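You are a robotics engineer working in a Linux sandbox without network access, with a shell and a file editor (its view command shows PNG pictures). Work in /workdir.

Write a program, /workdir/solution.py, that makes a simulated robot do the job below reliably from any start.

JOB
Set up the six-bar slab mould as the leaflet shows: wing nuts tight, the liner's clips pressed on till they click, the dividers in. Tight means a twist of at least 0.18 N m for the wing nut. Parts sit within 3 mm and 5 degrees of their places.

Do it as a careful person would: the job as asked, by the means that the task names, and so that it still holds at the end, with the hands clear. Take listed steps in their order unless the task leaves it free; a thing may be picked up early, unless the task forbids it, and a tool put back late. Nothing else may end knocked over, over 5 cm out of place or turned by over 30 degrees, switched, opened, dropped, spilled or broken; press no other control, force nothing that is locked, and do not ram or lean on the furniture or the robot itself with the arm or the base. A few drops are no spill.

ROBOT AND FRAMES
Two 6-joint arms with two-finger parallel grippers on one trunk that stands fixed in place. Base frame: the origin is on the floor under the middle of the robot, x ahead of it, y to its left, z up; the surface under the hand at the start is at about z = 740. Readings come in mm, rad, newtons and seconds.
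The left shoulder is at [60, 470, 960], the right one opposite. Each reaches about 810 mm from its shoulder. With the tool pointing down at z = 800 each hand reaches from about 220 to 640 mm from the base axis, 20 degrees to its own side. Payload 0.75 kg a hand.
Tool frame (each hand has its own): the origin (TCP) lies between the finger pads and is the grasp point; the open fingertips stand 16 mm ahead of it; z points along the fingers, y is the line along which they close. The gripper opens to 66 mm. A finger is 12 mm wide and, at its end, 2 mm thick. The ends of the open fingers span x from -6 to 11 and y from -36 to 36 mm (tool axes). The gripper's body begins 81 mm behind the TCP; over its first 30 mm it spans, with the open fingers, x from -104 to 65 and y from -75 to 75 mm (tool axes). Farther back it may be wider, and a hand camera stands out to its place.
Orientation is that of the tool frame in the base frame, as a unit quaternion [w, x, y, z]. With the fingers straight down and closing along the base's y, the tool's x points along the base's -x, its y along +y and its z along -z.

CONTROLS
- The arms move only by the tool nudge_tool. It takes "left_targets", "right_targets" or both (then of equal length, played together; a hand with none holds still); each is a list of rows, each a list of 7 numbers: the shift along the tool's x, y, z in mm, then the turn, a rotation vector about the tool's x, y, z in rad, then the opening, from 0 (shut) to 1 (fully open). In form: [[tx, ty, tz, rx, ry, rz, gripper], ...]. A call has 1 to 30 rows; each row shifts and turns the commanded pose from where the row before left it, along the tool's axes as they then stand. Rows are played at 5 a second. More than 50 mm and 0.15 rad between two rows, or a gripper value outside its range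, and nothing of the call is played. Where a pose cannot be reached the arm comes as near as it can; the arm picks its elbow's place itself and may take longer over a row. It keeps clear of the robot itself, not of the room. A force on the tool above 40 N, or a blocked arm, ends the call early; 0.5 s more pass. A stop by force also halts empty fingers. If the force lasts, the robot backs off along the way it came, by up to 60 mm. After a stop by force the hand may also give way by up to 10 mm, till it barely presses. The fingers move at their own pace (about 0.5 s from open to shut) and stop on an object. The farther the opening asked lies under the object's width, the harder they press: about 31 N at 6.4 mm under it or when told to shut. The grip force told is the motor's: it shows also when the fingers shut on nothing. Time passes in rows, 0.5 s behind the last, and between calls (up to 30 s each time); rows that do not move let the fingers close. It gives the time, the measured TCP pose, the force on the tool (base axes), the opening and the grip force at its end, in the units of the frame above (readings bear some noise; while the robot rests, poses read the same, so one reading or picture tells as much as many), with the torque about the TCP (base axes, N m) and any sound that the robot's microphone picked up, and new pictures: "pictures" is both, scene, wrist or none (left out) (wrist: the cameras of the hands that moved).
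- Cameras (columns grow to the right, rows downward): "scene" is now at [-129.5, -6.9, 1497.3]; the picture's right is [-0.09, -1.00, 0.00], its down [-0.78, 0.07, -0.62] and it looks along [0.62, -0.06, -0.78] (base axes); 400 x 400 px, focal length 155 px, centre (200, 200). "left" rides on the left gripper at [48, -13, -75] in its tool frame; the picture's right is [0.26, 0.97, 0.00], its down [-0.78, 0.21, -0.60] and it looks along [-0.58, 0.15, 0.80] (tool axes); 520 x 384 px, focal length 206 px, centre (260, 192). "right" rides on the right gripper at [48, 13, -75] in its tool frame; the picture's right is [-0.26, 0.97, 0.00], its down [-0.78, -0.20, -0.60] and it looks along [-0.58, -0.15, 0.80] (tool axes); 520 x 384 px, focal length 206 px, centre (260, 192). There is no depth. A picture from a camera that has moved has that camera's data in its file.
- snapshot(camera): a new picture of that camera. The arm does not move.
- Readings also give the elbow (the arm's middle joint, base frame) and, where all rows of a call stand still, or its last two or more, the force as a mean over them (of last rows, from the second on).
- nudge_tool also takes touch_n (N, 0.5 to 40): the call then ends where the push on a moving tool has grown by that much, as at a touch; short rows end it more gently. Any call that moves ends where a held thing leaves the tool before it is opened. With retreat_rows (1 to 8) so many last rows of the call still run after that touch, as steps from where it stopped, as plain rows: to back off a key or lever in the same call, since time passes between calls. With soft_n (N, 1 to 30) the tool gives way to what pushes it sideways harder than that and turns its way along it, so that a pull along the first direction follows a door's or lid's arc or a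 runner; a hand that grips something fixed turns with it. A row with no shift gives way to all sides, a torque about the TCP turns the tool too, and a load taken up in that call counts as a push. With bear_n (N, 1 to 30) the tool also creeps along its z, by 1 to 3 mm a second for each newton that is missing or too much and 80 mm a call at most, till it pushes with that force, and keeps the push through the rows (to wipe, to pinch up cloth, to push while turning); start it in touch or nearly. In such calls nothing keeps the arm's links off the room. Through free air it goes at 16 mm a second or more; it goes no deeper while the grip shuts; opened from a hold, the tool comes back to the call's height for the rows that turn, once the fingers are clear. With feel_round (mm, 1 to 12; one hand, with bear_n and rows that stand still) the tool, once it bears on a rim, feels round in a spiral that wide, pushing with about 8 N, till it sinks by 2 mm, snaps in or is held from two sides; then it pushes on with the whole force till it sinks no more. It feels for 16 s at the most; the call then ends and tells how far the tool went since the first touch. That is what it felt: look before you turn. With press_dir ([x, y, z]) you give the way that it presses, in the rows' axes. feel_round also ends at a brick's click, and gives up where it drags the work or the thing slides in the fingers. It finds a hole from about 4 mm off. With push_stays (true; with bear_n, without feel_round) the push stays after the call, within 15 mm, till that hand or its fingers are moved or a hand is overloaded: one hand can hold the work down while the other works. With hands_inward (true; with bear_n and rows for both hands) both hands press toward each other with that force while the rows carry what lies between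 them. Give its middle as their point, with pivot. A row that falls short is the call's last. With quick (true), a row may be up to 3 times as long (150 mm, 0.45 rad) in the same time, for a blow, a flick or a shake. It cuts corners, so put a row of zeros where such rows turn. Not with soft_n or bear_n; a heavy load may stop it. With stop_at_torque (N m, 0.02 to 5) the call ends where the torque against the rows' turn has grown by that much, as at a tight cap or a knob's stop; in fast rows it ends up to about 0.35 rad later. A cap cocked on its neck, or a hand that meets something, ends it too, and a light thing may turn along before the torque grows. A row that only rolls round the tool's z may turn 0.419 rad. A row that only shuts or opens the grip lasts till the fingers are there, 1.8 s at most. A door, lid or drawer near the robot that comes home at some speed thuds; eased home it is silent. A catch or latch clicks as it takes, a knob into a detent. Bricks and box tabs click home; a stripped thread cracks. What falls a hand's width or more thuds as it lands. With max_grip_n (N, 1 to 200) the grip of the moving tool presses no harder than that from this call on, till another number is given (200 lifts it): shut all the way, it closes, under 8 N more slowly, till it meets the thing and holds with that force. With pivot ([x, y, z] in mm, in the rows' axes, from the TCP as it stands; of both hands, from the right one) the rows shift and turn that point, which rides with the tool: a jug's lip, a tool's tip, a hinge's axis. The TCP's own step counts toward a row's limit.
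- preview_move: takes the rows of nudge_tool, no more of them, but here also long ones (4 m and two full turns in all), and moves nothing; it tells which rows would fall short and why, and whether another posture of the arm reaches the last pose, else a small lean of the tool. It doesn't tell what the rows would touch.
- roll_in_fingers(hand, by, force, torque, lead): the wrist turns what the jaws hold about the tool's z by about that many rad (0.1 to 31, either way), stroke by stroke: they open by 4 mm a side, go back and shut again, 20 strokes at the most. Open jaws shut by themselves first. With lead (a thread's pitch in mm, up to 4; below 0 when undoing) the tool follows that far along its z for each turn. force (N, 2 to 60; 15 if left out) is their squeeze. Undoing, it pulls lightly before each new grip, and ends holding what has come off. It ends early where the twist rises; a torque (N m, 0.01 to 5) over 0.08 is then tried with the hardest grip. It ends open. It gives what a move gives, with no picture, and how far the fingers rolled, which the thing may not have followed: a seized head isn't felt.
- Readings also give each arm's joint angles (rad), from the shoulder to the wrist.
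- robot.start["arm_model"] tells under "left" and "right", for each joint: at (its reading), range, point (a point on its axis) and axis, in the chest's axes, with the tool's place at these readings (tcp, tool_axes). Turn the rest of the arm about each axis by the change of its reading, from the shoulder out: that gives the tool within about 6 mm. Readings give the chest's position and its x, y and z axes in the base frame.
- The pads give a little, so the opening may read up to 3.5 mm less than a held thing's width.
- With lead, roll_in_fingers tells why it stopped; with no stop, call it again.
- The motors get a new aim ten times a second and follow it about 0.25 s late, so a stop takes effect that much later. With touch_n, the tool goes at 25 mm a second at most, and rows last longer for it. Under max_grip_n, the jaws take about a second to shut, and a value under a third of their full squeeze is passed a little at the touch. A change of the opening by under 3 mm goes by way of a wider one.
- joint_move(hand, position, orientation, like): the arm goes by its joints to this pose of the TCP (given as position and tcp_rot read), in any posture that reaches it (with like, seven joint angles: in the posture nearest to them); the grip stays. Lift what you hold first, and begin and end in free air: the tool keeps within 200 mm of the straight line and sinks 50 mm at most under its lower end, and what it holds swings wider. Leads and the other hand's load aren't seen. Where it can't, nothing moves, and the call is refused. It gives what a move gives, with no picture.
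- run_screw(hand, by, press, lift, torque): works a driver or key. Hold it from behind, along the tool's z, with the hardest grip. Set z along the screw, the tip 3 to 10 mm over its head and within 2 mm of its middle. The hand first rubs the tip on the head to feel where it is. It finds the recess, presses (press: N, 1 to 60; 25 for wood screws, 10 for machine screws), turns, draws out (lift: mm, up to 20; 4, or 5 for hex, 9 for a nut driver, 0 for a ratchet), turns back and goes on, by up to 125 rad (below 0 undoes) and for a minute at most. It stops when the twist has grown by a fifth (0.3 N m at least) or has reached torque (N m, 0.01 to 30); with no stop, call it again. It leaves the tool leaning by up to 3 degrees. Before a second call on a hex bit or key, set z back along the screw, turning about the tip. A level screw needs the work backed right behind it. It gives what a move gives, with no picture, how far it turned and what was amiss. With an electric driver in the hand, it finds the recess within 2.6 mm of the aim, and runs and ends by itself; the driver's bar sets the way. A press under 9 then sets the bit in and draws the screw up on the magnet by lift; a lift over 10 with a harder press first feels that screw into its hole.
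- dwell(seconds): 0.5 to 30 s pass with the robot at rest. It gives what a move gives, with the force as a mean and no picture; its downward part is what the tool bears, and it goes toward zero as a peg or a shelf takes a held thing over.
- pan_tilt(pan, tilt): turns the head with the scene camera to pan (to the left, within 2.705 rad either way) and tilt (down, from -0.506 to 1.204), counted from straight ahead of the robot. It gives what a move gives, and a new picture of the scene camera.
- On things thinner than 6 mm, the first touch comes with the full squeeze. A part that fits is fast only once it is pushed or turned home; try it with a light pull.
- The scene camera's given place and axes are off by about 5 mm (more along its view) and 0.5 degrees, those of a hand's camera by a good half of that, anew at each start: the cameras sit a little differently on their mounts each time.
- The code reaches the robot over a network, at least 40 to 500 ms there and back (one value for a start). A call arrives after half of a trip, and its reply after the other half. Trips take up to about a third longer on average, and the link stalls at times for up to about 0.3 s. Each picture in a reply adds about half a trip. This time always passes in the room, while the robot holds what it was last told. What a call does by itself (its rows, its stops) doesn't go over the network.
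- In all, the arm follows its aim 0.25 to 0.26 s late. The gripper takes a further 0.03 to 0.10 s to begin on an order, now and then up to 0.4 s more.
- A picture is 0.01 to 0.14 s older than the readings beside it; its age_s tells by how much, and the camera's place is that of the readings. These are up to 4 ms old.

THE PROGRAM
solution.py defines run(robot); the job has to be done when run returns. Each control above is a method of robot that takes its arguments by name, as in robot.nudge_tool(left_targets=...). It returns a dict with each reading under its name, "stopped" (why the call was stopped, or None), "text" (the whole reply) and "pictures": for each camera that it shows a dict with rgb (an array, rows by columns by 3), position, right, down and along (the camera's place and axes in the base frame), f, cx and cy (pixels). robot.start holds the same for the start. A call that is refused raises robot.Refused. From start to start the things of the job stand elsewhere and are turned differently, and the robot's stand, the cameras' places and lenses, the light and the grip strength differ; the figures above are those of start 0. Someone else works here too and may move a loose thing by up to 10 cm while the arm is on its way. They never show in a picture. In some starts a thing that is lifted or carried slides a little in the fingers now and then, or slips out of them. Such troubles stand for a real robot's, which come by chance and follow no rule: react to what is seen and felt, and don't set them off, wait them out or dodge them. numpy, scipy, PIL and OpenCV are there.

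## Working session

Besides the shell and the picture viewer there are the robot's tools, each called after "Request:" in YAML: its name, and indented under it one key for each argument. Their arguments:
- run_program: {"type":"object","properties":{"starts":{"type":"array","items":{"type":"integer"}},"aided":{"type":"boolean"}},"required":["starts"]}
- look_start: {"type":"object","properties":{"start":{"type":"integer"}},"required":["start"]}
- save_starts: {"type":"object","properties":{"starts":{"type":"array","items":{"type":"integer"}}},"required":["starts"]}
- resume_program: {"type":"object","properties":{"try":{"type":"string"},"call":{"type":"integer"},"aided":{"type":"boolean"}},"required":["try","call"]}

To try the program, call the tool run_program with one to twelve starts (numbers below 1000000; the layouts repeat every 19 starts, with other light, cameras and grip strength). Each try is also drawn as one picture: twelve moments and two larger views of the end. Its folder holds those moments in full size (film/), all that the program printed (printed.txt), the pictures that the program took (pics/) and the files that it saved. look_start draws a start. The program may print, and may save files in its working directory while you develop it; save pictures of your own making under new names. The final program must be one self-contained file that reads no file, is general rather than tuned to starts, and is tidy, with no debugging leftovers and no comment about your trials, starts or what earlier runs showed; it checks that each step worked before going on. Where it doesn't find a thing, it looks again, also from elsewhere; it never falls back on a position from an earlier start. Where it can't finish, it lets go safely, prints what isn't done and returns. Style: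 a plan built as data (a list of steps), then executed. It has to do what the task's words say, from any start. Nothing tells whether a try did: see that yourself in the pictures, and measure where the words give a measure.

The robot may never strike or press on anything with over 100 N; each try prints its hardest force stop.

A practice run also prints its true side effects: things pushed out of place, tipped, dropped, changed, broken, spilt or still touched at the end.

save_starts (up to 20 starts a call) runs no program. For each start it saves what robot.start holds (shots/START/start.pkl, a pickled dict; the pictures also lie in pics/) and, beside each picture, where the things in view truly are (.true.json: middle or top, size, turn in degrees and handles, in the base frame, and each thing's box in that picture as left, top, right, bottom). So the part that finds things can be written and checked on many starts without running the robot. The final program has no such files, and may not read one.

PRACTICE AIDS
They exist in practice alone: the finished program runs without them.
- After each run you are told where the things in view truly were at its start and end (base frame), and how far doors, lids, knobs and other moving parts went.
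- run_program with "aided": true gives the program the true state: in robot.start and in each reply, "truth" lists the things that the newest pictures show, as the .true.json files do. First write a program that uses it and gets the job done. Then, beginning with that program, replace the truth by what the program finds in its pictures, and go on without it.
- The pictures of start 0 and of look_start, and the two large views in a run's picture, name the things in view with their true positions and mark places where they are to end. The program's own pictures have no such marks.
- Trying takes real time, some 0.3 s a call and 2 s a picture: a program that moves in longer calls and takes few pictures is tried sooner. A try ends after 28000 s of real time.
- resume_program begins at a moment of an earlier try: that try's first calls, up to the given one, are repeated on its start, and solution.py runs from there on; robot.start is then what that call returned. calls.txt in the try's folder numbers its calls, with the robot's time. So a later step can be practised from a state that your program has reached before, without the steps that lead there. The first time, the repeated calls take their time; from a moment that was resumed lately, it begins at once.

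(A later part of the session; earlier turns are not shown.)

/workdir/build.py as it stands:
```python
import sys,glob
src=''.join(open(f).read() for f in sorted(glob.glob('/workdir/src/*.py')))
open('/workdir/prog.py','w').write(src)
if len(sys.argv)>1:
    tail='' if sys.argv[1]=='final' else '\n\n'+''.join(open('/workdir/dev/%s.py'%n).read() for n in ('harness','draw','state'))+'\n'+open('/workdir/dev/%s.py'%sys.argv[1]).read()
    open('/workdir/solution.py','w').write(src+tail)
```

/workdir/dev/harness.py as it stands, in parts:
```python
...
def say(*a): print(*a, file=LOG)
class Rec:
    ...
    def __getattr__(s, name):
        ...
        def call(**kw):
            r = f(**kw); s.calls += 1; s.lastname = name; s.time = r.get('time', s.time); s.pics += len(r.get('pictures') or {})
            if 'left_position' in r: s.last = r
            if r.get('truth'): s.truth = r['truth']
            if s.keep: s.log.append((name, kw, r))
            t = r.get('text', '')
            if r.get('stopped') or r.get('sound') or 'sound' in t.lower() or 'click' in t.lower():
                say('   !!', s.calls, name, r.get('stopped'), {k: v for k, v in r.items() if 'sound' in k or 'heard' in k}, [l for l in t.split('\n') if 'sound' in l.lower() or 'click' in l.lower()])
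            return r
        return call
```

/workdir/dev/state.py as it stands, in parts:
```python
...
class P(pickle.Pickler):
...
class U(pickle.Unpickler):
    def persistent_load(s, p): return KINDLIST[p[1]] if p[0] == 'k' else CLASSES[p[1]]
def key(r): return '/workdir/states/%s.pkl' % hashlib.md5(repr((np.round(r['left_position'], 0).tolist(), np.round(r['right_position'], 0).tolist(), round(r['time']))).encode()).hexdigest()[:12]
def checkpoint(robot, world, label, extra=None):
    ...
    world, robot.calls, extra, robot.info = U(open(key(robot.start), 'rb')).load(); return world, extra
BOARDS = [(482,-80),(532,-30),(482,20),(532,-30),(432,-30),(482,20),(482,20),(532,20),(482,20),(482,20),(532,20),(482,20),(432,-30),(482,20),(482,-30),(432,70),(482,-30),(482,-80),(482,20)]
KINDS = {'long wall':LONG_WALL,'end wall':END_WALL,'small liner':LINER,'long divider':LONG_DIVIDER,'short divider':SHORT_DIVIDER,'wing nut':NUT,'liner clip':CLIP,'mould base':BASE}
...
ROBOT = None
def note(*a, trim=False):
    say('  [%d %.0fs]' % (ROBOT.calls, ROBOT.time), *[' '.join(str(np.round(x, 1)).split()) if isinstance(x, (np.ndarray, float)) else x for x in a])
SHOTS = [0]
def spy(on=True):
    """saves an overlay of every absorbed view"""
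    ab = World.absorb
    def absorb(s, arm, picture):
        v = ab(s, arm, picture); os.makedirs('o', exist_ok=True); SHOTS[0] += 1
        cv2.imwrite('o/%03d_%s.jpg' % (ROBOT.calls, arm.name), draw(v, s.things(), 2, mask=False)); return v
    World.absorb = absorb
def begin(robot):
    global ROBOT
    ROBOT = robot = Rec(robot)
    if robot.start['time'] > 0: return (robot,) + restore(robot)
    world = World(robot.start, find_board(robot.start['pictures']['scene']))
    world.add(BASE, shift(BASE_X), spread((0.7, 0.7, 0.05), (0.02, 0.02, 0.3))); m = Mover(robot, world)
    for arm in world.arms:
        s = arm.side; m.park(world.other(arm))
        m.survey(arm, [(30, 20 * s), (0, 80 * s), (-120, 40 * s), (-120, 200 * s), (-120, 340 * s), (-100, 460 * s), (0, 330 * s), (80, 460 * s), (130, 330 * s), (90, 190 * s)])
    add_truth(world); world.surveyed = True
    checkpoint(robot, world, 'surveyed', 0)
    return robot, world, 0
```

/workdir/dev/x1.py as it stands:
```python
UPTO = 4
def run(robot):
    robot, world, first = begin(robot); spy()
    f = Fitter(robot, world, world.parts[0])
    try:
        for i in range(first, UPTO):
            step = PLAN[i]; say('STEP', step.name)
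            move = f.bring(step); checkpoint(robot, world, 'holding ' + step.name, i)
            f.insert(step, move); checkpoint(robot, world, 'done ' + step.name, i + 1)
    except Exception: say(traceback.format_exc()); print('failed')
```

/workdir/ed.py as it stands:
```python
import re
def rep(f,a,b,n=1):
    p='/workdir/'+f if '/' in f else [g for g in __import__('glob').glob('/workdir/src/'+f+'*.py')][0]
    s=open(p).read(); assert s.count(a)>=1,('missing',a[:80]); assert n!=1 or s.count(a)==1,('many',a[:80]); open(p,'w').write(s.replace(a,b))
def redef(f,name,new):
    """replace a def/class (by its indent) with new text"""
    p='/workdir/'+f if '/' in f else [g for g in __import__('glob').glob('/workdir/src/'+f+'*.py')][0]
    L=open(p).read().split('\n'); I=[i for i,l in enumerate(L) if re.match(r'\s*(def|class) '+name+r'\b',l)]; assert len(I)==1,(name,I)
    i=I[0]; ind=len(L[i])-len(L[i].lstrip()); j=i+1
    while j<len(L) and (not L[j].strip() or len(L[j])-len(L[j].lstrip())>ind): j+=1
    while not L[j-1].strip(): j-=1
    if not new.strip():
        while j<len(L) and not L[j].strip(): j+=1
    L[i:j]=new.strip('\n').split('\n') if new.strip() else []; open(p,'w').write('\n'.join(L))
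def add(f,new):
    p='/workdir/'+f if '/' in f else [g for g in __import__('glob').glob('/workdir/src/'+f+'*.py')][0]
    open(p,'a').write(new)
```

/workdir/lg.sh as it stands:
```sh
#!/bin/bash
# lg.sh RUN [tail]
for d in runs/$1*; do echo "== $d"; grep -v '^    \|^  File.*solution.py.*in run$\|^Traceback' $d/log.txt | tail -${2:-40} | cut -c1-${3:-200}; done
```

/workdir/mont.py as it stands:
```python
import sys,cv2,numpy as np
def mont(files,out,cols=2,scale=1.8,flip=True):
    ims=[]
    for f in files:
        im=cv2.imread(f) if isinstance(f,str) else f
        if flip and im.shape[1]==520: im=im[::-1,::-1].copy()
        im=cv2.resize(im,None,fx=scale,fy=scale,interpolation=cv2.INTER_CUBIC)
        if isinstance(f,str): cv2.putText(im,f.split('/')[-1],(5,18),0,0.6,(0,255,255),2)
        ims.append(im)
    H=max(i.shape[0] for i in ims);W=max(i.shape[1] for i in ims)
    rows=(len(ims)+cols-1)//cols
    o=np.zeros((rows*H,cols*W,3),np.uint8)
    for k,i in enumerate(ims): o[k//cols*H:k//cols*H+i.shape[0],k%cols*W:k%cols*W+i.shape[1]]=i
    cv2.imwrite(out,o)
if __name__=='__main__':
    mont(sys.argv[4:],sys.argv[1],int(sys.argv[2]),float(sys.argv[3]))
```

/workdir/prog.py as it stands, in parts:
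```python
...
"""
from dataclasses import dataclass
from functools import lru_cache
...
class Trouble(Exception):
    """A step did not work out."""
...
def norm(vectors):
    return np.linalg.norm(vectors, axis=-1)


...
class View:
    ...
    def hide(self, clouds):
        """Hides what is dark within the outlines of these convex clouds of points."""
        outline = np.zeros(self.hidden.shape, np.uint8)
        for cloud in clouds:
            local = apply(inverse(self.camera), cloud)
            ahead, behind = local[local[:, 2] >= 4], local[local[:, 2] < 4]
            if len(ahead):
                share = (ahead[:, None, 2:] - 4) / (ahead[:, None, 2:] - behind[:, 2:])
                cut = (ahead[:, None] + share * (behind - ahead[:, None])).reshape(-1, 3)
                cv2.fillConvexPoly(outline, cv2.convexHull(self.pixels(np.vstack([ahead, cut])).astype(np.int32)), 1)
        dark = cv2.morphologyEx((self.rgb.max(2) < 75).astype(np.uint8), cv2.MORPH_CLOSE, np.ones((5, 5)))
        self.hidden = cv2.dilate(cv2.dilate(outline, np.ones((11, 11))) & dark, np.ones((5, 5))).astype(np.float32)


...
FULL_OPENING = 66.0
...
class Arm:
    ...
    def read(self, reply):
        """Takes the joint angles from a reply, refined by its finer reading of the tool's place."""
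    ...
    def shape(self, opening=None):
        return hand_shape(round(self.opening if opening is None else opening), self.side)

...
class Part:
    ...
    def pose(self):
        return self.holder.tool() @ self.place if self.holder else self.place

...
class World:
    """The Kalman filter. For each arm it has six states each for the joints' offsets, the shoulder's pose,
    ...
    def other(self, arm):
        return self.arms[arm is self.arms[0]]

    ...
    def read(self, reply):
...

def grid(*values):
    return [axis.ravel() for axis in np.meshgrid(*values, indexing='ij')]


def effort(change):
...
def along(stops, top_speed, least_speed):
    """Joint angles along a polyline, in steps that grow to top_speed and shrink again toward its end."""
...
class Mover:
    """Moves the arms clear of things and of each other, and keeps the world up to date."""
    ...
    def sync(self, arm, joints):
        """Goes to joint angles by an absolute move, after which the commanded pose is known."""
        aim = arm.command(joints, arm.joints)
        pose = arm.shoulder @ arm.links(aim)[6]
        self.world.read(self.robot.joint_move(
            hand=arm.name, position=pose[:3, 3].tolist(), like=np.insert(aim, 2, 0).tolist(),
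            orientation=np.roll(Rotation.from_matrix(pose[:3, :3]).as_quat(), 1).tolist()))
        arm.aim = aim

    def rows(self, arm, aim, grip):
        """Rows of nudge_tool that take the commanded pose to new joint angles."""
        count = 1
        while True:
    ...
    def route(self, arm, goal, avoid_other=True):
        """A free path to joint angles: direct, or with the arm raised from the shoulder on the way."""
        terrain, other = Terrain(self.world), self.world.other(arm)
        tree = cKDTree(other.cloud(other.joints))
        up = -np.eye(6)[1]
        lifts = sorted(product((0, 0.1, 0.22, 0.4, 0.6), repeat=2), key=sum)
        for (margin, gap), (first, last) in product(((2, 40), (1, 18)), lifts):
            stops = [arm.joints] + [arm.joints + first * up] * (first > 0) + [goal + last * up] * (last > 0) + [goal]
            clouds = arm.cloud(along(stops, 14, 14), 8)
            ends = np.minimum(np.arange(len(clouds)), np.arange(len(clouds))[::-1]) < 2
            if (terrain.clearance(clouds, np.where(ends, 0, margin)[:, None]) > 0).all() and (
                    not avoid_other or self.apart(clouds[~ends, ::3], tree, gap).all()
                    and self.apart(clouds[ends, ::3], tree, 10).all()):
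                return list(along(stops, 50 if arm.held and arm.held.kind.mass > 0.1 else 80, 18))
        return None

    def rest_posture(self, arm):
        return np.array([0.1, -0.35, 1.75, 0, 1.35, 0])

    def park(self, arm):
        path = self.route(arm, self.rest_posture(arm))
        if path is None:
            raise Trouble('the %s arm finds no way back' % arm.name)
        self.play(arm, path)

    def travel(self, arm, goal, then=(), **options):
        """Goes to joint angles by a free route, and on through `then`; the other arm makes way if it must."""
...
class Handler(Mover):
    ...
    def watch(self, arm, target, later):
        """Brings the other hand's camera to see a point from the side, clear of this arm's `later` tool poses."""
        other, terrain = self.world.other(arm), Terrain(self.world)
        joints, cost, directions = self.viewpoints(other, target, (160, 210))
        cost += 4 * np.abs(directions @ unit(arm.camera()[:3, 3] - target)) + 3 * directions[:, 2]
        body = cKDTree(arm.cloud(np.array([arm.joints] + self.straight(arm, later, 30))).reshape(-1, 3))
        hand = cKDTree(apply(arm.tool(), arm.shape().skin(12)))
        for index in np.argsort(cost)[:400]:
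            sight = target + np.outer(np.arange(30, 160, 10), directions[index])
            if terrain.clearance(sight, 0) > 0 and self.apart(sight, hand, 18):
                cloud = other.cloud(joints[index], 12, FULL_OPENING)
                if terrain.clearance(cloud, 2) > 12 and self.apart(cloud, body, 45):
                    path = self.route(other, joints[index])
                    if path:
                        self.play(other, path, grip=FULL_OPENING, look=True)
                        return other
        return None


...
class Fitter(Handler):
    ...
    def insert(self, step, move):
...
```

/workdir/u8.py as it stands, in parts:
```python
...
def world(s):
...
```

View /workdir/v/m.png

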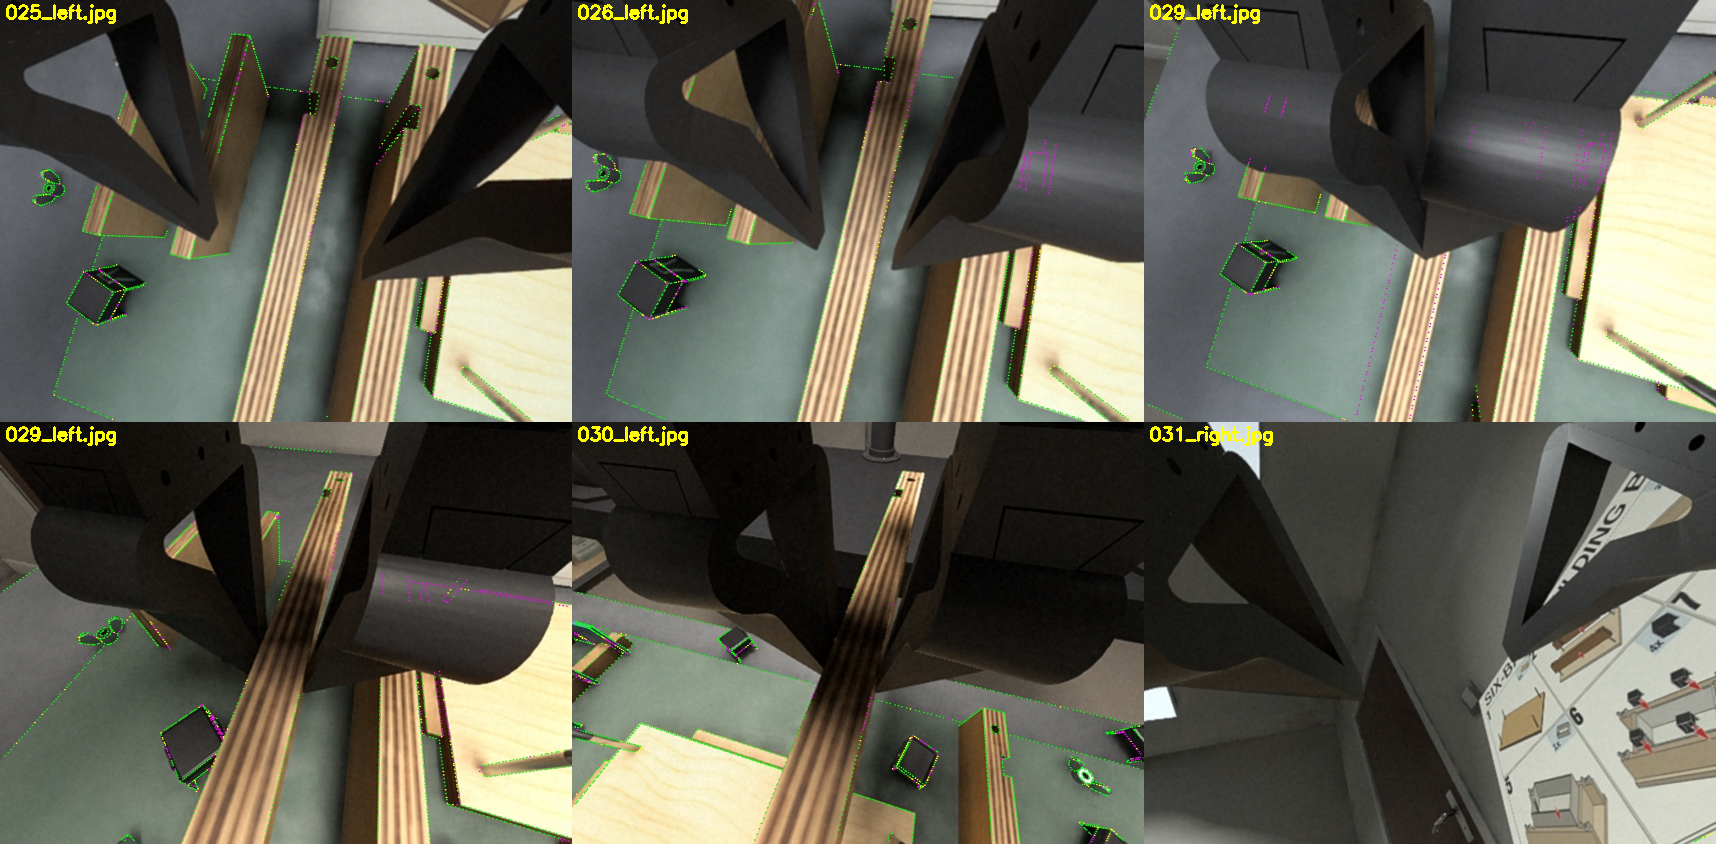

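```bash
cd /workdir && cat > e1.py <<'E'
from ed import *
rep('c_',"""        dark = cv2.morphologyEx((self.rgb.max(2) < 75).astype(np.uint8), cv2.MORPH_CLOSE, np.ones((5, 5)))
        self.hidden = cv2.dilate(cv2.dilate(outline, np.ones((11, 11))) & dark, np.ones((5, 5))).astype(np.float32)
""","""        level = self.rgb.max(2)
        dark = (level < 75) & (cv2.dilate(outline, np.ones((11, 11))) > 0)
        sheen = (level < 130) & (self.rgb.min(2) > 0.88 * level) & (outline > 0)
        hidden = cv2.morphologyEx((dark | sheen).astype(np.uint8), cv2.MORPH_CLOSE, np.ones((5, 5)))
        self.hidden = cv2.dilate(hidden, np.ones((5, 5))).astype(np.float32)
""")
rep('c_','"""Hides what is dark within','"""Hides what is dark or grey within')
rep('dev/state.py',"""    World.absorb = absorb
""","""    World.absorb = absorb
    op = Mover.play
    def play(s, arm, path, *a, **k):
        q0 = arm.joints
        try: return op(s, arm, path, *a, **k)
        finally:
            t = [p for p in path if p is not None]
            if t:
                e = arm.joints - t[-1]
                if VERBOSE or np.abs(e).max() > 0.06: say('      play', ROBOT.calls, arm.name, len(path), 'e', (e * 1e3).round(0), 'w %.1f' % arm.opening, *((q0, t[-1]) if np.abs(e).max() > 0.06 else ()))
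    Mover.play = play
VERBOSE = 0
""")
rep('./lg.sh',"'^    \\|","'^    [^ ]\\|^     *[~^]\\|")
E
python3 e1.py; sed -i 's/^UPTO = 4/UPTO = 4; VERBOSE = 1/' dev/x1.py; python3 build.py x1
```

```text
(no output)
```

Request:
resume_program:
  try: "017_start5"
  call: 24
  aided: true

```text
start 5: the program ran to its end; ended at 112 s after 15 calls; force stops 0; side effects: sm side1 is still touched; picture: runs/018_start5/film.png
truly, at the start (base frame, mm): long wall middle [482.0, 215.0, 780.0], turned 0.0 degrees; end wall middle [552.0, 330.0, 780.0], turned 0.0 degrees; long wall middle [482.0, 270.0, 780.0], turned 0.0 degrees; end wall middle [552.0, 390.0, 780.0], turned 0.0 degrees; small liner middle [629.0, -352.0, 780.0], turned 17.0 degrees; long divider middle [447.0, -280.0, 780.0], turned -90.0 degrees; short divider middle [402.0, -280.0, 780.0], turned -90.0 degrees; short divider middle [357.0, -280.0, 780.0], turned -90.0 degrees; wing nut middle [478.0, 444.0, 758.0], turned 150.0 degrees; wing nut middle [602.0, 427.0, 758.0], turned -101.0 degrees; wing nut middle [544.0, 530.0, 749.0], turned -2.0 degrees; wing nut middle [356.0, 322.0, 758.0], turned -135.0 degrees; liner clip middle [306.0, 394.0, 754.0], turned 110.0 degrees; liner clip middle [388.0, 159.0, 763.0], turned -21.0 degrees; liner clip middle [417.0, 317.0, 763.0], turned 53.0 degrees; liner clip middle [307.0, -89.0, 754.0], turned 66.0 degrees
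truly, at the end (base frame, mm): long wall middle [482.0, 215.0, 780.0], turned 0.0 degrees; end wall middle [552.0, 330.0, 780.0], turned 0.0 degrees; long wall middle [357.0, 100.0, 914.0], turned -180.0 degrees; end wall middle [552.0, 390.0, 780.0], turned 0.0 degrees; small liner middle [629.0, -352.0, 780.0], turned 17.0 degrees; long divider middle [447.0, -280.0, 780.0], turned -90.0 degrees; short divider middle [402.0, -280.0, 780.0], turned -90.0 degrees; short divider middle [357.0, -280.0, 780.0], turned -90.0 degrees; wing nut middle [356.0, 322.0, 758.0], turned -135.0 degrees; liner clip middle [306.0, 394.0, 754.0], turned 110.0 degrees; liner clip middle [388.0, 159.0, 763.0], turned -21.0 degrees; liner clip middle [417.0, 317.0, 763.0], turned 53.0 degrees; liner clip middle [307.0, -89.0, 754.0], turned 66.0 degrees; slab mould board middle [482.0, 20.0, 755.0], turned -90.0 degrees; mould base middle [522.0, 20.0, 791.0], turned -90.0 degrees; leaflet middle [774.0, -13.0, 873.0], turned -87.0 degrees
failed
```

```bash
cd /workdir && ./lg.sh 018 30
```

```text
== runs/018_start5
STEP far long wall
      play 25 left 9 e [ -2.   2.  -0.  -0.   1. -14.] w 66.0
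      play 26 left 1 e [ 1.  0.  1. -5. -1.  1.] w 32.0
  [26 83s] take miss [ 0. 0.6 -28. ] [-0.3 -0. 0.2]
      play 27 left 4 e [ 1. -0.  1. -5. -0.  1.] w 32.0
  [27 86s] in [-0.1 -0.6 -0. ] [ 0.2 0.1 -0.2]
  [28 87s] width 17.3
      play 29 left 3 e [ 1.  4.  2. -0.  2.  0.] w 17.3
      play 30 left 17 e [ 2.  7. -5. -4.  3.  6.] w 17.3
      play 31 right 15 e [ -338.   568. -1102.  -225.   222.  -988.] w 66.0 [ 0.34  0.44  1.51 -1.03  0.02 -1.71] [ 0.95  0.66  1.89 -0.43 -1.01  1.77]
      play 32 right 14 e [ -351.   552. -1169.  -308.   224. -1069.] w 66.0 [ 0.61  1.23  0.78 -0.66 -0.78  0.78] [ 0.96  0.69  1.82 -0.43 -0.96  1.78]
  [32 102s] take miss [-276.5 45.9 20.1] [ -2.7 -20.6 -89.1]
      play 33 right 15 e [ -350.   558. -1276.  -385.   268. -1151.] w 66.0 [ 0.61  1.24  0.65 -0.74 -0.74  0.71] [ 0.96  0.69  1.82 -0.43 -0.96  1.78]
  [33 103s] take miss [-277.2 76.7 27. ] [ -2.6 -21.4 -99.8]
      play 34 right 15 e [ -324.   568. -1363.  -465.   310. -1246.] w 66.0 [ 0.61  1.25  0.54 -0.82 -0.69  0.63] [ 0.96  0.69  1.82 -0.43 -0.96  1.78]
  [34 104s] take miss [-260.2 96.5 41.9] [ -2.7 -20.9 -110.7]
      play 35 right 17 e [ -313.   573. -1415.  -536.   332. -1290.] w 66.0 [ 0.64  1.25  0.46 -0.9  -0.65  0.53] [ 0.96  0.69  1.82 -0.43 -0.96  1.78]
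  [35 106s] take miss [-252.4 107.2 48.2] [ -2.4 -20.2 -117.8]
      play 36 right 18 e [ -294.   579. -1473.  -604.   361. -1335.] w 66.0 [ 0.65  1.26  0.4  -0.97 -0.63  0.49] [ 0.96  0.69  1.82 -0.43 -0.96  1.78]
      play 38 right 35 e [ -316.   510. -1295.  -587.   301. -1174.] w 66.0 [ 0.67  1.27  0.35 -1.04 -0.6   0.44] [ 0.98  0.74  1.7  -0.43 -0.89  1.8 ]
  [38 111s] in [ -10.6 249.5 -108.8] [ 2.3 17.8 112.3]
      play 39 right 17 e [ -241.   599. -1582.  -738.   455. -1246.] w 66.0 [ 0.66  1.25  0.4  -1.01 -0.59  0.62] [ 0.95  0.66  1.89 -0.43 -1.    1.76]
  File "solution.py", line 1345, in bring
  File "solution.py", line 1296, in hand_over
  File "solution.py", line 1252, in take
<run_path>.Trouble: the fingers do not get round the long wall
```

```bash
cd /workdir && cat > e1.py <<'E'
from ed import *
rep('f_',"""                return list(along(stops, 50 if arm.held and arm.held.kind.mass > 0.1 else 80, 18))
        return None
""","""                return stops
        return None

    def follow(self, arm, stops, grip=None, look=False):
        \"\"\"Goes along a route. Rows cannot steer through a straight wrist, so that part goes by the joints.\"\"\"
        bends = np.array(stops)[:, 4]
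        if bends.min() < 0.3 and bends.max() > -0.3:
            for stop in stops[1:]:
                self.sync(arm, stop)
            stops = [arm.joints, stops[-1]]
        view = self.play(arm, along(stops, 50 if arm.held else 80, 18), grip, look)
        if np.abs(arm.joints - stops[-1]).max() > 0.1:
            arm.aim = None
            raise Trouble('the %s arm did not get where it was sent' % arm.name)
        return view
""")
rep('f_','"""A free path to joint angles: direct,','"""The stops of a free path to joint angles: direct,')
redef('f_','park','''
    def park(self, arm):
        stops = self.route(arm, REST)
        if stops is None:
            raise Trouble('the %s arm finds no way back' % arm.name)
        self.follow(arm, stops)
''')
redef('f_','rest_posture','')
rep('f_',"\n\n\ndef grid(","\nREST = np.array([0.1, -0.35, 1.75, 0, 1.35, 0])\n\n\ndef grid(")
redef('f_','travel','''
    def travel(self, arm, goal, **options):
        """Goes to joint angles by a free route; the other arm makes way if it must."""
        stops = self.route(arm, goal)
        if stops is None and self.route(arm, goal, avoid_other=False):
            self.park(self.world.other(arm))
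            stops = self.route(arm, goal)
        if stops is None:
            raise Trouble('the %s arm finds no free way' % arm.name)
        return self.follow(arm, stops, **options)
''')
rep('i_',"""                    path = self.route(other, joints[index])
                    if path:
                        self.play(other, path, grip""","""                    stops = self.route(other, joints[index])
                    if stops:
                        self.follow(other, stops, grip""")
E
python3 e1.py; python3 build.py x1
```

```text
(no output)
```

Request:
resume_program:
  try: "017_start5"
  call: 24
  aided: true

```text
start 5: the program ran to its end; ended at 167 s after 39 calls; force stops 0; side effects: sm side0 is still touched; picture: runs/019_start5/film.png
truly, at the start (base frame, mm): long wall middle [482.0, 215.0, 780.0], turned 0.0 degrees; end wall middle [552.0, 330.0, 780.0], turned 0.0 degrees; long wall middle [482.0, 270.0, 780.0], turned 0.0 degrees; end wall middle [552.0, 390.0, 780.0], turned 0.0 degrees; small liner middle [629.0, -352.0, 780.0], turned 17.0 degrees; long divider middle [447.0, -280.0, 780.0], turned -90.0 degrees; short divider middle [402.0, -280.0, 780.0], turned -90.0 degrees; short divider middle [357.0, -280.0, 780.0], turned -90.0 degrees; wing nut middle [478.0, 444.0, 758.0], turned 150.0 degrees; wing nut middle [602.0, 427.0, 758.0], turned -101.0 degrees; wing nut middle [544.0, 530.0, 749.0], turned -2.0 degrees; wing nut middle [356.0, 322.0, 758.0], turned -135.0 degrees; liner clip middle [306.0, 394.0, 754.0], turned 110.0 degrees; liner clip middle [388.0, 159.0, 763.0], turned -21.0 degrees; liner clip middle [417.0, 317.0, 763.0], turned 53.0 degrees; liner clip middle [307.0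, -89.0, 754.0], turned 66.0 degrees
truly, at the end (base frame, mm): long wall middle [443.0, 23.0, 879.0], turned -90.0 degrees; end wall middle [552.0, 330.0, 780.0], turned 0.0 degrees; long wall middle [595.0, 20.0, 794.0], turned -90.0 degrees; end wall middle [552.0, 390.0, 780.0], turned 0.0 degrees; small liner middle [629.0, -352.0, 780.0], turned 17.0 degrees; long divider middle [447.0, -280.0, 780.0], turned -90.0 degrees; short divider middle [402.0, -280.0, 780.0], turned -90.0 degrees; short divider middle [357.0, -280.0, 780.0], turned -90.0 degrees; liner clip middle [306.0, 394.0, 754.0], turned 110.0 degrees; liner clip middle [388.0, 159.0, 763.0], turned -21.0 degrees; liner clip middle [417.0, 317.0, 763.0], turned 53.0 degrees; liner clip middle [307.0, -89.0, 754.0], turned 66.0 degrees; slab mould board middle [482.0, 20.0, 755.0], turned -90.0 degrees; mould base middle [521.0, 20.0, 791.0], turned -90.0 degrees; leaflet middle [774.0, -13.0, 873.0], turned -87.0 degrees
failed
```

Request:
resume_program:
  try: "017_start15"
  call: 24
  aided: true

```text
start 15: the program crashed; ended at 69 s after 0 calls; force stops 0; side effects: none; picture: runs/020_start15/film.png
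truly, at the start (base frame, mm): long wall middle [432.0, 265.0, 780.0], turned 0.0 degrees; end wall middle [502.0, 380.0, 780.0], turned 0.0 degrees; long wall middle [432.0, 320.0, 780.0], turned 0.0 degrees; end wall middle [502.0, 440.0, 780.0], turned 0.0 degrees; small liner middle [525.0, -317.0, 780.0], turned 147.0 degrees; long divider middle [397.0, -230.0, 780.0], turned -90.0 degrees; short divider middle [352.0, -230.0, 780.0], turned -90.0 degrees; short divider middle [307.0, -230.0, 780.0], turned -90.0 degrees; wing nut middle [575.0, 519.0, 749.0], turned 54.0 degrees; wing nut middle [449.0, 567.0, 749.0], turned -176.0 degrees; wing nut middle [326.0, 185.0, 758.0], turned 115.0 degrees; liner clip middle [380.0, 460.0, 763.0], turned -104.0 degrees; liner clip middle [554.0, -136.0, 763.0], turned 142.0 degrees; liner clip middle [317.0, 35.0, 763.0], turned 90.0 degrees; liner clip middle [496.0, -150.0, 763.0], turned -21.0 degrees; slab mould board middle [432.0, 70.0, 755.0], turned -90.0 degrees
truly, at the end (base frame, mm): long wall middle [432.0, 265.0, 780.0], turned 0.0 degrees; end wall middle [502.0, 380.0, 780.0], turned 0.0 degrees; long wall middle [432.0, 320.0, 780.0], turned 0.0 degrees; end wall middle [502.0, 440.0, 780.0], turned 0.0 degrees; small liner middle [525.0, -317.0, 780.0], turned 147.0 degrees; long divider middle [397.0, -230.0, 780.0], turned -90.0 degrees; short divider middle [352.0, -230.0, 780.0], turned -90.0 degrees; short divider middle [307.0, -230.0, 780.0], turned -90.0 degrees; wing nut middle [575.0, 519.0, 749.0], turned 54.0 degrees; wing nut middle [449.0, 567.0, 749.0], turned -176.0 degrees; wing nut middle [326.0, 185.0, 758.0], turned 115.0 degrees; liner clip middle [380.0, 460.0, 763.0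], turned -104.0 degrees; liner clip middle [554.0, -136.0, 763.0], turned 142.0 degrees; liner clip middle [317.0, 35.0, 763.0], turned 90.0 degrees; liner clip middle [496.0, -150.0, 763.0], turned -21.0 degrees; slab mould board middle [432.0, 70.0, 755.0], turned -90.0 degrees
Traceback (most recent call last):
  File "solution.py", line 1551, in run
    robot, world, first = begin(robot); spy()
                          ~~~~~^^^^^^^
  File "solution.py", line 1539, in begin
    if robot.start['time'] > 0: return (robot,) + restore(robot)
                                                  ~~~~~~~^^^^^^^
  File "solution.py", line 1500, in restore
    world, robot.calls, extra, robot.info = U(open(key(robot.start), 'rb')).load(); return world, extra
                                              ~~~~^^^^^^^^^^^^^^^^^^^^^^^^
FileNotFoundError: [Errno 2] No such file or directory: '/workdir/states/edd72a253f59.pkl'
```

```bash
cd /workdir && ./lg.sh 019 60; ./lg.sh 020 30
```

```text
== runs/019_start5
STEP far long wall
      play 25 left 9 e [ 1. -1. -1. -1.  0. -5.] w 66.0
      play 26 left 1 e [-4. -1.  4. -3. -1. -0.] w 32.0
  [26 84s] take miss [ -0.4 2.5 -27.7] [-0.2 0.1 -0.1]
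      play 27 left 4 e [ 3. -2.  3. -2.  1.  1.] w 32.0
  [27 86s] in [-1.6 0.6 0.1] [ 0.2 -0.1 -0.2]
  [28 88s] width 17.3
      play 29 left 3 e [ 1.  3.  3.  0.  0. -0.] w 17.3
      play 30 left 17 e [ 0.  5. -2.  2.  4.  2.] w 17.3
      play 32 right 1 e [-3.  1. -0. -5. -4.  4.] w 66.0
      play 33 right 1 e [ 4. -4.  4.  4. -1.  2.] w 66.0
  [33 103s] take miss [ 1.9 1.2 -28. ] [-0.1 0. 0.3]
      play 34 right 1 e [-1. -3. -2. -3.  6.  3.] w 66.0
  [34 104s] take miss [ -0.5 1.5 -27.4] [ 0.1 0. -0. ]
      play 35 right 1 e [ 4.  2. -3.  4.  2. -0.] w 66.0
  [35 106s] take miss [ 1.5 -0.4 -26.8] [-0. 0. 0.1]
      play 36 right 4 e [ 2. -0. -3. -4.  2.  3.] w 66.0
  [36 109s] in [-1.4 -0.8 -1. ] [-0. -0.2 0. ]
  [37 110s] width 61.5
      play 39 left 3 e [ 0.  1. -1. -1.  2. -1.] w 37.4
CHECKPOINT holding far long wall call 41 t 116
      play 42 left 12 e [ 2.  7. -5.  0. -1. -2.] w 37.4
      play 43 right 25 e [-1.  0. -2. -5.  3. -4.] w 61.5
      play 44 right 1 e [  1.  -1.  10. -10.  -2.   7.] w 61.5
  [44 129s] align [-1.8 0.4 -2. ] [2.6 0.5 2.8]
      play 45 right 1 e [ 1. -0.  6. -2. -1. -5.] w 61.5
  [45 131s] align [-1.2 -0.5 -2.3] [1.4 0.5 3.9]
      play 46 right 1 e [-0. -0.  5. -2. -0. -5.] w 61.5
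  [46 132s] align [-0.5 -0.8 -1.7] [0.6 0.8 3.2]
      play 47 right 4 e [-0. -6.  8. -8. -3. -5.] w 61.5
  [48 134s] probe [[-0.1 -0.7 3.4] [-0.1 -0.6 3.6] [-0.5 -0.7 0.4] [-0.5 -0.7 0.5]]
      play 49 right 3 e [-1. -1.  3. -4.  2.  1.] w 61.5
  [49 137s] down [[ 0.3 -0.3 48.7] [ 0.3 -0.3 48.6] [-0.4 -0.3 47.7] [-0.4 -0.3 47.7]]
      play 50 right 1 e [-0.  0.  2. -2. -0.  0.] w 61.5
      play 52 right 3 e [ 5.  5. -8. -6.  4. -2.] w 66.0
  [53 142s] end [[-0.1 -0.6 1. ] [-0.1 -0.6 0.9] [ 0.3 -0.6 0.6] [ 0.3 -0.6 0.6]] 0
CHECKPOINT done far long wall call 54 t 144
STEP near long wall
      play 55 left 10 e [ -0.   9. -18.   5.   7.  -8.] w 66.0
      play 56 left 1 e [-1.  2. -7. -2.  1. -4.] w 32.0
  [56 149s] take miss [ -2.3 -0.3 -28.5] [-0. -0.2 0.2]
      play 57 left 4 e [ -2.  -3.   4.  -1.  -3. -10.] w 32.0
  [57 152s] in [ 0.1 -1.1 0.5] [-0. 0.1 -0.5]
  [58 153s] width 17.3
      play 59 left 3 e [ 1.  8. -4. -1.  6. -1.] w 17.3
CHECKPOINT holding near long wall call 59 t 155
      play 61 right 1 e [ 1.  2. -1. -2.  4. -2.] w 66.0
      play 62 left 12 e [  4.  -6.  30.  -2. -11.   4.] w 17.3
  File "solution.py", line 1385, in insert
  File "solution.py", line 1323, in watch
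  File "solution.py", line 910, in follow
  File "solution.py", line 832, in sync
        hand=arm.name, position=pose[:3, 3].tolist(), like=np.insert(aim, 2, 0).tolist(),
        orientation=np.roll(Rotation.from_matrix(pose[:3, :3]).as_quat(), 1).tolist()))
  File "solution.py", line 1462, in call
Refused: it found no way there; nothing moved

== runs/020_start15
```

```bash
cd /workdir && ls runs/019_start5/o | tr '\n' ' '; python3 mont.py v/m.png 3 0.55 runs/019_start5/o/{035_right,041_right,046_right,053_right,054_left,062_left}.jpg
```

```text
025_left.jpg 026_left.jpg 029_left.jpg 030_left.jpg 032_right.jpg 033_right.jpg 034_right.jpg 035_right.jpg 040_right.jpg 043_right.jpg 044_right.jpg 045_right.jpg 046_right.jpg 048_right.jpg 053_right.jpg 055_left.jpg 056_left.jpg 059_left.jpg 062_left.jpg [ WARN:0@0.018] global loadsave.cpp:275 findDecoder imread_('runs/019_start5/o/041_right.jpg'): can't open/read file: check file path/integrity
Traceback (most recent call last):
  File "/workdir/mont.py", line 16, in <module>
    mont(sys.argv[4:],sys.argv[1],int(sys.argv[2]),float(sys.argv[3]))
    ~~~~^^^^^^^^^^^^^^^^^^^^^^^^^^^^^^^^^^^^^^^^^^^^^^^^^^^^^^^^^^^^^^
  File "/workdir/mont.py", line 6, in mont
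    if flip and im.shape[1]==520: im=im[::-1,::-1].copy()
                ^^^^^^^^
AttributeError: 'NoneType' object has no attribute 'shape'
```

View /workdir/v/m.png

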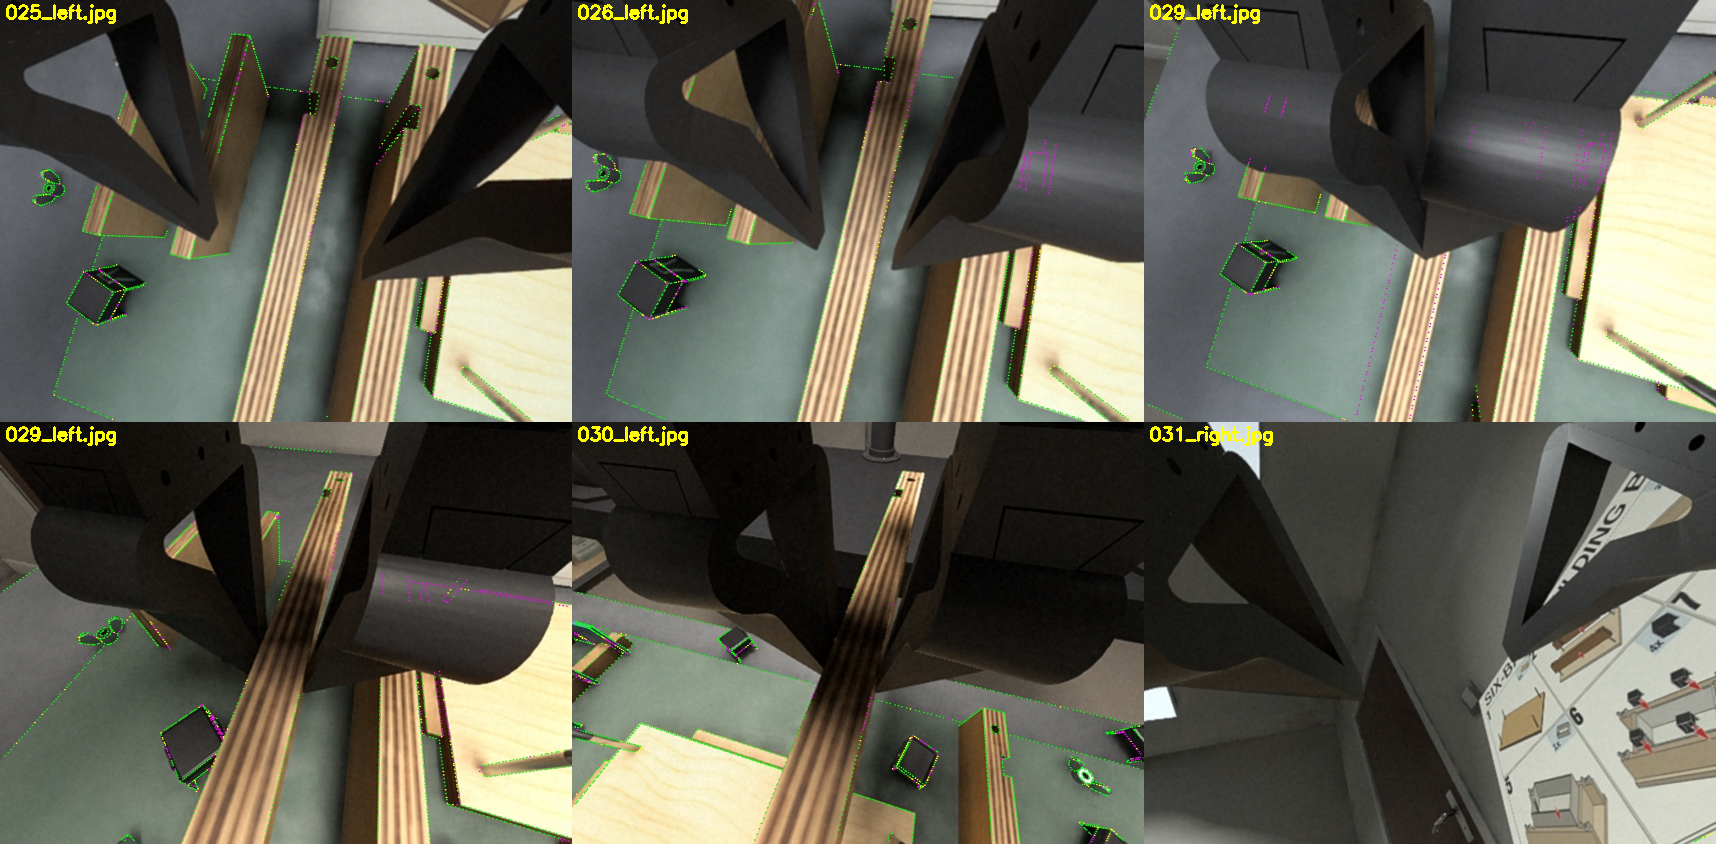

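```bash
cd /workdir && cat > ov.py <<'E'
"""ov.py RUN cols scale calls... : montage of overlays (nearest call; suffix l/r picks a hand; p prefix = plain picture)"""
import sys,glob,os
from mont import mont
d=glob.glob('/workdir/runs/%s*'%sys.argv[1])[0]; out=[]
for a in sys.argv[4:]:
    F=sorted(glob.glob(d+'/o/*.jpg')); 
    if a[-1] in 'lr': F=[f for f in F if os.path.basename(f)[:-4].split('_')[1][0]==a[-1]]; a=a[:-1]
    out.append(min(F,key=lambda f:abs(int(os.path.basename(f).split('_')[0])-int(a))))
mont(out,'/workdir/v/m.png',int(sys.argv[2]),float(sys.argv[3]))
E
python3 ov.py 019 3 0.5 35 40 46 53 55 62
```

```text
(no output)
```

View /workdir/v/m.png

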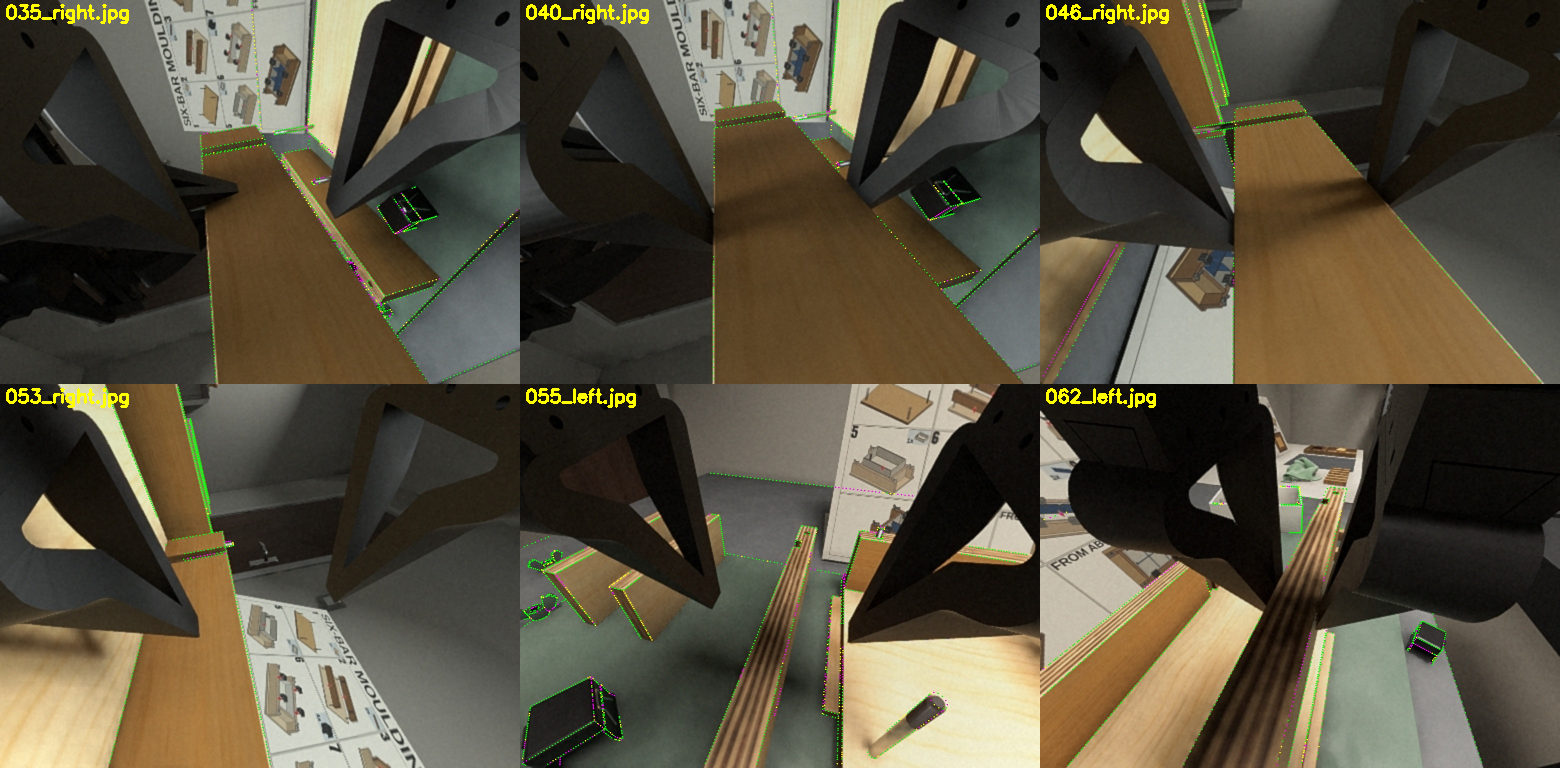

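```bash
cd /workdir && cat > e1.py <<'E'
from ed import *
s=open('dev/state.py').read()
a=s.index('def key(r)'); b=s.index('BOARDS = ')
s=s[:a]+'''import glob
def startno(): return int(os.getcwd().split('start')[-1].split('_')[0])
def checkpoint(robot, world, label, extra=None):
    os.makedirs('/workdir/states', exist_ok=True); r = robot.last
    name = '/workdir/states/%d_%.1f_%s.pkl' % (startno(), r['time'], '_'.join('%.1f' % v for v in list(r['left_position']) + list(r['right_position'])))
    with open(name, 'wb') as f: P(f).dump((world, robot.moved, extra, robot.info))
    say('CHECKPOINT', label, 'call', robot.moved, 't %.0f' % robot.time)
def restore(robot):
    r = robot.start; here = np.r_[r['time'], r['left_position'], r['right_position']]
    F = sorted(glob.glob('/workdir/states/%d_*.pkl' % startno()), key=lambda f: norm(np.array(os.path.basename(f)[:-4].split('_')[1:], float) - here))
    say('restored', F[0], here)
    world, robot.calls, extra, robot.info = U(open(F[0], 'rb')).load(); return world, extra
'''+s[b:]
s=s.replace("*((q0, t[-1]) if np.abs(e).max() > 0.06 else ()))","*((q0, t[-1]) if np.abs(e).max() > 0.06 else ()))").replace("np.abs(e).max() > 0.06","np.abs(e).max() > 0.025")
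open('dev/state.py','w').write(s)
rep('dev/harness.py',"if 'left_position' in r: s.last = r","if 'left_position' in r: s.last = r; s.moved = s.calls")
s=open('dev/harness.py').read()
a=s.index("            t = r.get('text'"); b=s.index("            return r")
s=s[:a]+'''            L = [l for l in r.get('text', '').split('\\n') if l.strip() and not l.startswith(('time:', 'left_', 'right_', 'chest', 'head pan', 'left joints allow', 'right joints allow', 'truth', 'picture'))]
            if L and name != 'snapshot': say('   !!', s.calls, name, ' | '.join(L)[:400])
'''+s[b:]
open('dev/harness.py','w').write(s)
rep('f_',"""        self.world.read(self.robot.joint_move(
            hand=arm.name, position=pose[:3, 3].tolist(), like=np.insert(aim, 2, 0).tolist(),
            orientation=np.roll(Rotation.from_matrix(pose[:3, :3]).as_quat(), 1).tolist()))
""","""        try:
            self.world.read(self.robot.joint_move(
                hand=arm.name, position=pose[:3, 3].tolist(), like=np.insert(aim, 2, 0).tolist(),
                orientation=np.roll(Rotation.from_matrix(pose[:3, :3]).as_quat(), 1).tolist()))
        except self.robot.Refused as refusal:
            note('refused', str(refusal), arm.joints, joints, self.world.other(arm).joints)
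            raise Trouble('the %s arm refuses a move: %s' % (arm.name, refusal))
""")
rep('i_',"""                    if stops:
                        self.follow(other, stops, grip=FULL_OPENING, look=True)
                        return other
""","""                    if stops:
                        with suppress(Trouble):
                            self.follow(other, stops, grip=FULL_OPENING, look=True)
                            return other
""")
rep('a_',"from dataclasses","from contextlib import suppress\nfrom dataclasses")
rep('dev/state.py',"str(np.round(x, 1))","str(np.round(x, 2 if np.shape(x) == (6,) else 1))")
E
python3 e1.py; rm -rf states; sed -i 's/VERBOSE = 1/VERBOSE = 0/' dev/x1.py; python3 build.py x1
```

```text
(no output)
```

Request:
run_program:
  starts: [15,5]
  aided: true

```text
start 15: the program ran to its end; ended at 161 s after 112 calls; force stops 0; side effects: sm side1 is still touched; sm side1 does not stay where it was left; picture: runs/021_start15/film.png
truly, at the start (base frame, mm): long wall middle [432.0, 265.0, 780.0], turned 0.0 degrees; end wall middle [502.0, 380.0, 780.0], turned 0.0 degrees; long wall middle [432.0, 320.0, 780.0], turned 0.0 degrees; end wall middle [502.0, 440.0, 780.0], turned 0.0 degrees; small liner middle [525.0, -317.0, 780.0], turned 147.0 degrees; long divider middle [397.0, -230.0, 780.0], turned -90.0 degrees; short divider middle [352.0, -230.0, 780.0], turned -90.0 degrees; short divider middle [307.0, -230.0, 780.0], turned -90.0 degrees; wing nut middle [575.0, 519.0, 749.0], turned 54.0 degrees; wing nut middle [449.0, 567.0, 749.0], turned -176.0 degrees; wing nut middle [326.0, 185.0, 758.0], turned 115.0 degrees; liner clip middle [380.0, 460.0, 763.0], turned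 -104.0 degrees; liner clip middle [554.0, -136.0, 763.0], turned 142.0 degrees; liner clip middle [317.0, 35.0, 763.0], turned 90.0 degrees; liner clip middle [496.0, -150.0, 763.0], turned -21.0 degrees; slab mould board middle [432.0, 70.0, 755.0], turned -90.0 degrees
truly, at the end (base frame, mm): long wall middle [432.0, 265.0, 780.0], turned 0.0 degrees; end wall middle [502.0, 380.0, 780.0], turned 0.0 degrees; long wall middle [545.0, 69.0, 864.0], turned 90.0 degrees; end wall middle [502.0, 440.0, 780.0], turned 0.0 degrees; small liner middle [525.0, -317.0, 780.0], turned 147.0 degrees; long divider middle [397.0, -230.0, 780.0], turned -90.0 degrees; short divider middle [352.0, -230.0, 780.0], turned -90.0 degrees; short divider middle [307.0, -230.0, 780.0], turned -90.0 degrees; wing nut middle [267.0, 173.0, 749.0], turned 143.0 degrees; wing nut middle [326.0, 185.0, 758.0], turned 115.0 degrees; liner clip middle [380.0, 460.0, 763.0], turned -104.0 degrees; liner clip middle [554.0, -136.0, 763.0], turned 142.0 degrees; liner clip middle [317.0, 35.0, 763.0], turned 90.0 degrees; liner clip middle [496.0, -150.0, 763.0], turned -21.0 degrees; mould base middle [472.0, 70.0, 791.0], turned -90.0 degrees; slab mould board middle [432.0, 70.0, 755.0], turned -90.0 degrees
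failed

start 5: the program ran to its end; ended at 267 s after 112 calls; force stops 0; side effects: none; picture: runs/021_start5/film.png
truly, at the start (base frame, mm): long wall middle [482.0, 215.0, 780.0], turned 0.0 degrees; end wall middle [552.0, 330.0, 780.0], turned 0.0 degrees; long wall middle [482.0, 270.0, 780.0], turned 0.0 degrees; end wall middle [552.0, 390.0, 780.0], turned 0.0 degrees; small liner middle [629.0, -352.0, 780.0], turned 17.0 degrees; long divider middle [447.0, -280.0, 780.0], turned -90.0 degrees; short divider middle [402.0, -280.0, 780.0], turned -90.0 degrees; short divider middle [357.0, -280.0, 780.0], turned -90.0 degrees; wing nut middle [478.0, 444.0, 758.0], turned 150.0 degrees; wing nut middle [602.0, 427.0, 758.0], turned -101.0 degrees; wing nut middle [544.0, 530.0, 749.0], turned -2.0 degrees; wing nut middle [356.0, 322.0, 758.0], turned -135.0 degrees; liner clip middle [306.0, 394.0, 754.0], turned 110.0 degrees; liner clip middle [388.0, 159.0, 763.0], turned -21.0 degrees; liner clip middle [417.0, 317.0, 763.0], turned 53.0 degrees; liner clip middle [307.0, -89.0, 754.0], turned 66.0 degrees
truly, at the end (base frame, mm): long wall middle [448.0, 20.0, 794.0], turned -90.0 degrees; end wall middle [548.0, 333.0, 780.0], turned 0.0 degrees; long wall middle [596.0, 20.0, 794.0], turned -90.0 degrees; end wall middle [522.0, -82.0, 794.0], turned -180.0 degrees; small liner middle [629.0, -352.0, 780.0], turned 17.0 degrees; long divider middle [447.0, -280.0, 780.0], turned -90.0 degrees; short divider middle [402.0, -280.0, 780.0], turned -90.0 degrees; short divider middle [357.0, -280.0, 780.0], turned -90.0 degrees; wing nut middle [478.0, 444.0, 758.0], turned 150.0 degrees; wing nut middle [602.0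, 427.0, 758.0], turned -101.0 degrees; wing nut middle [544.0, 530.0, 749.0], turned -2.0 degrees; liner clip middle [306.0, 394.0, 754.0], turned 110.0 degrees; liner clip middle [388.0, 159.0, 763.0], turned -21.0 degrees; liner clip middle [417.0, 317.0, 763.0], turned 53.0 degrees; liner clip middle [307.0, -89.0, 754.0], turned 66.0 degrees; mould base middle [521.0, 20.0, 791.0], turned -90.0 degrees
failed
```

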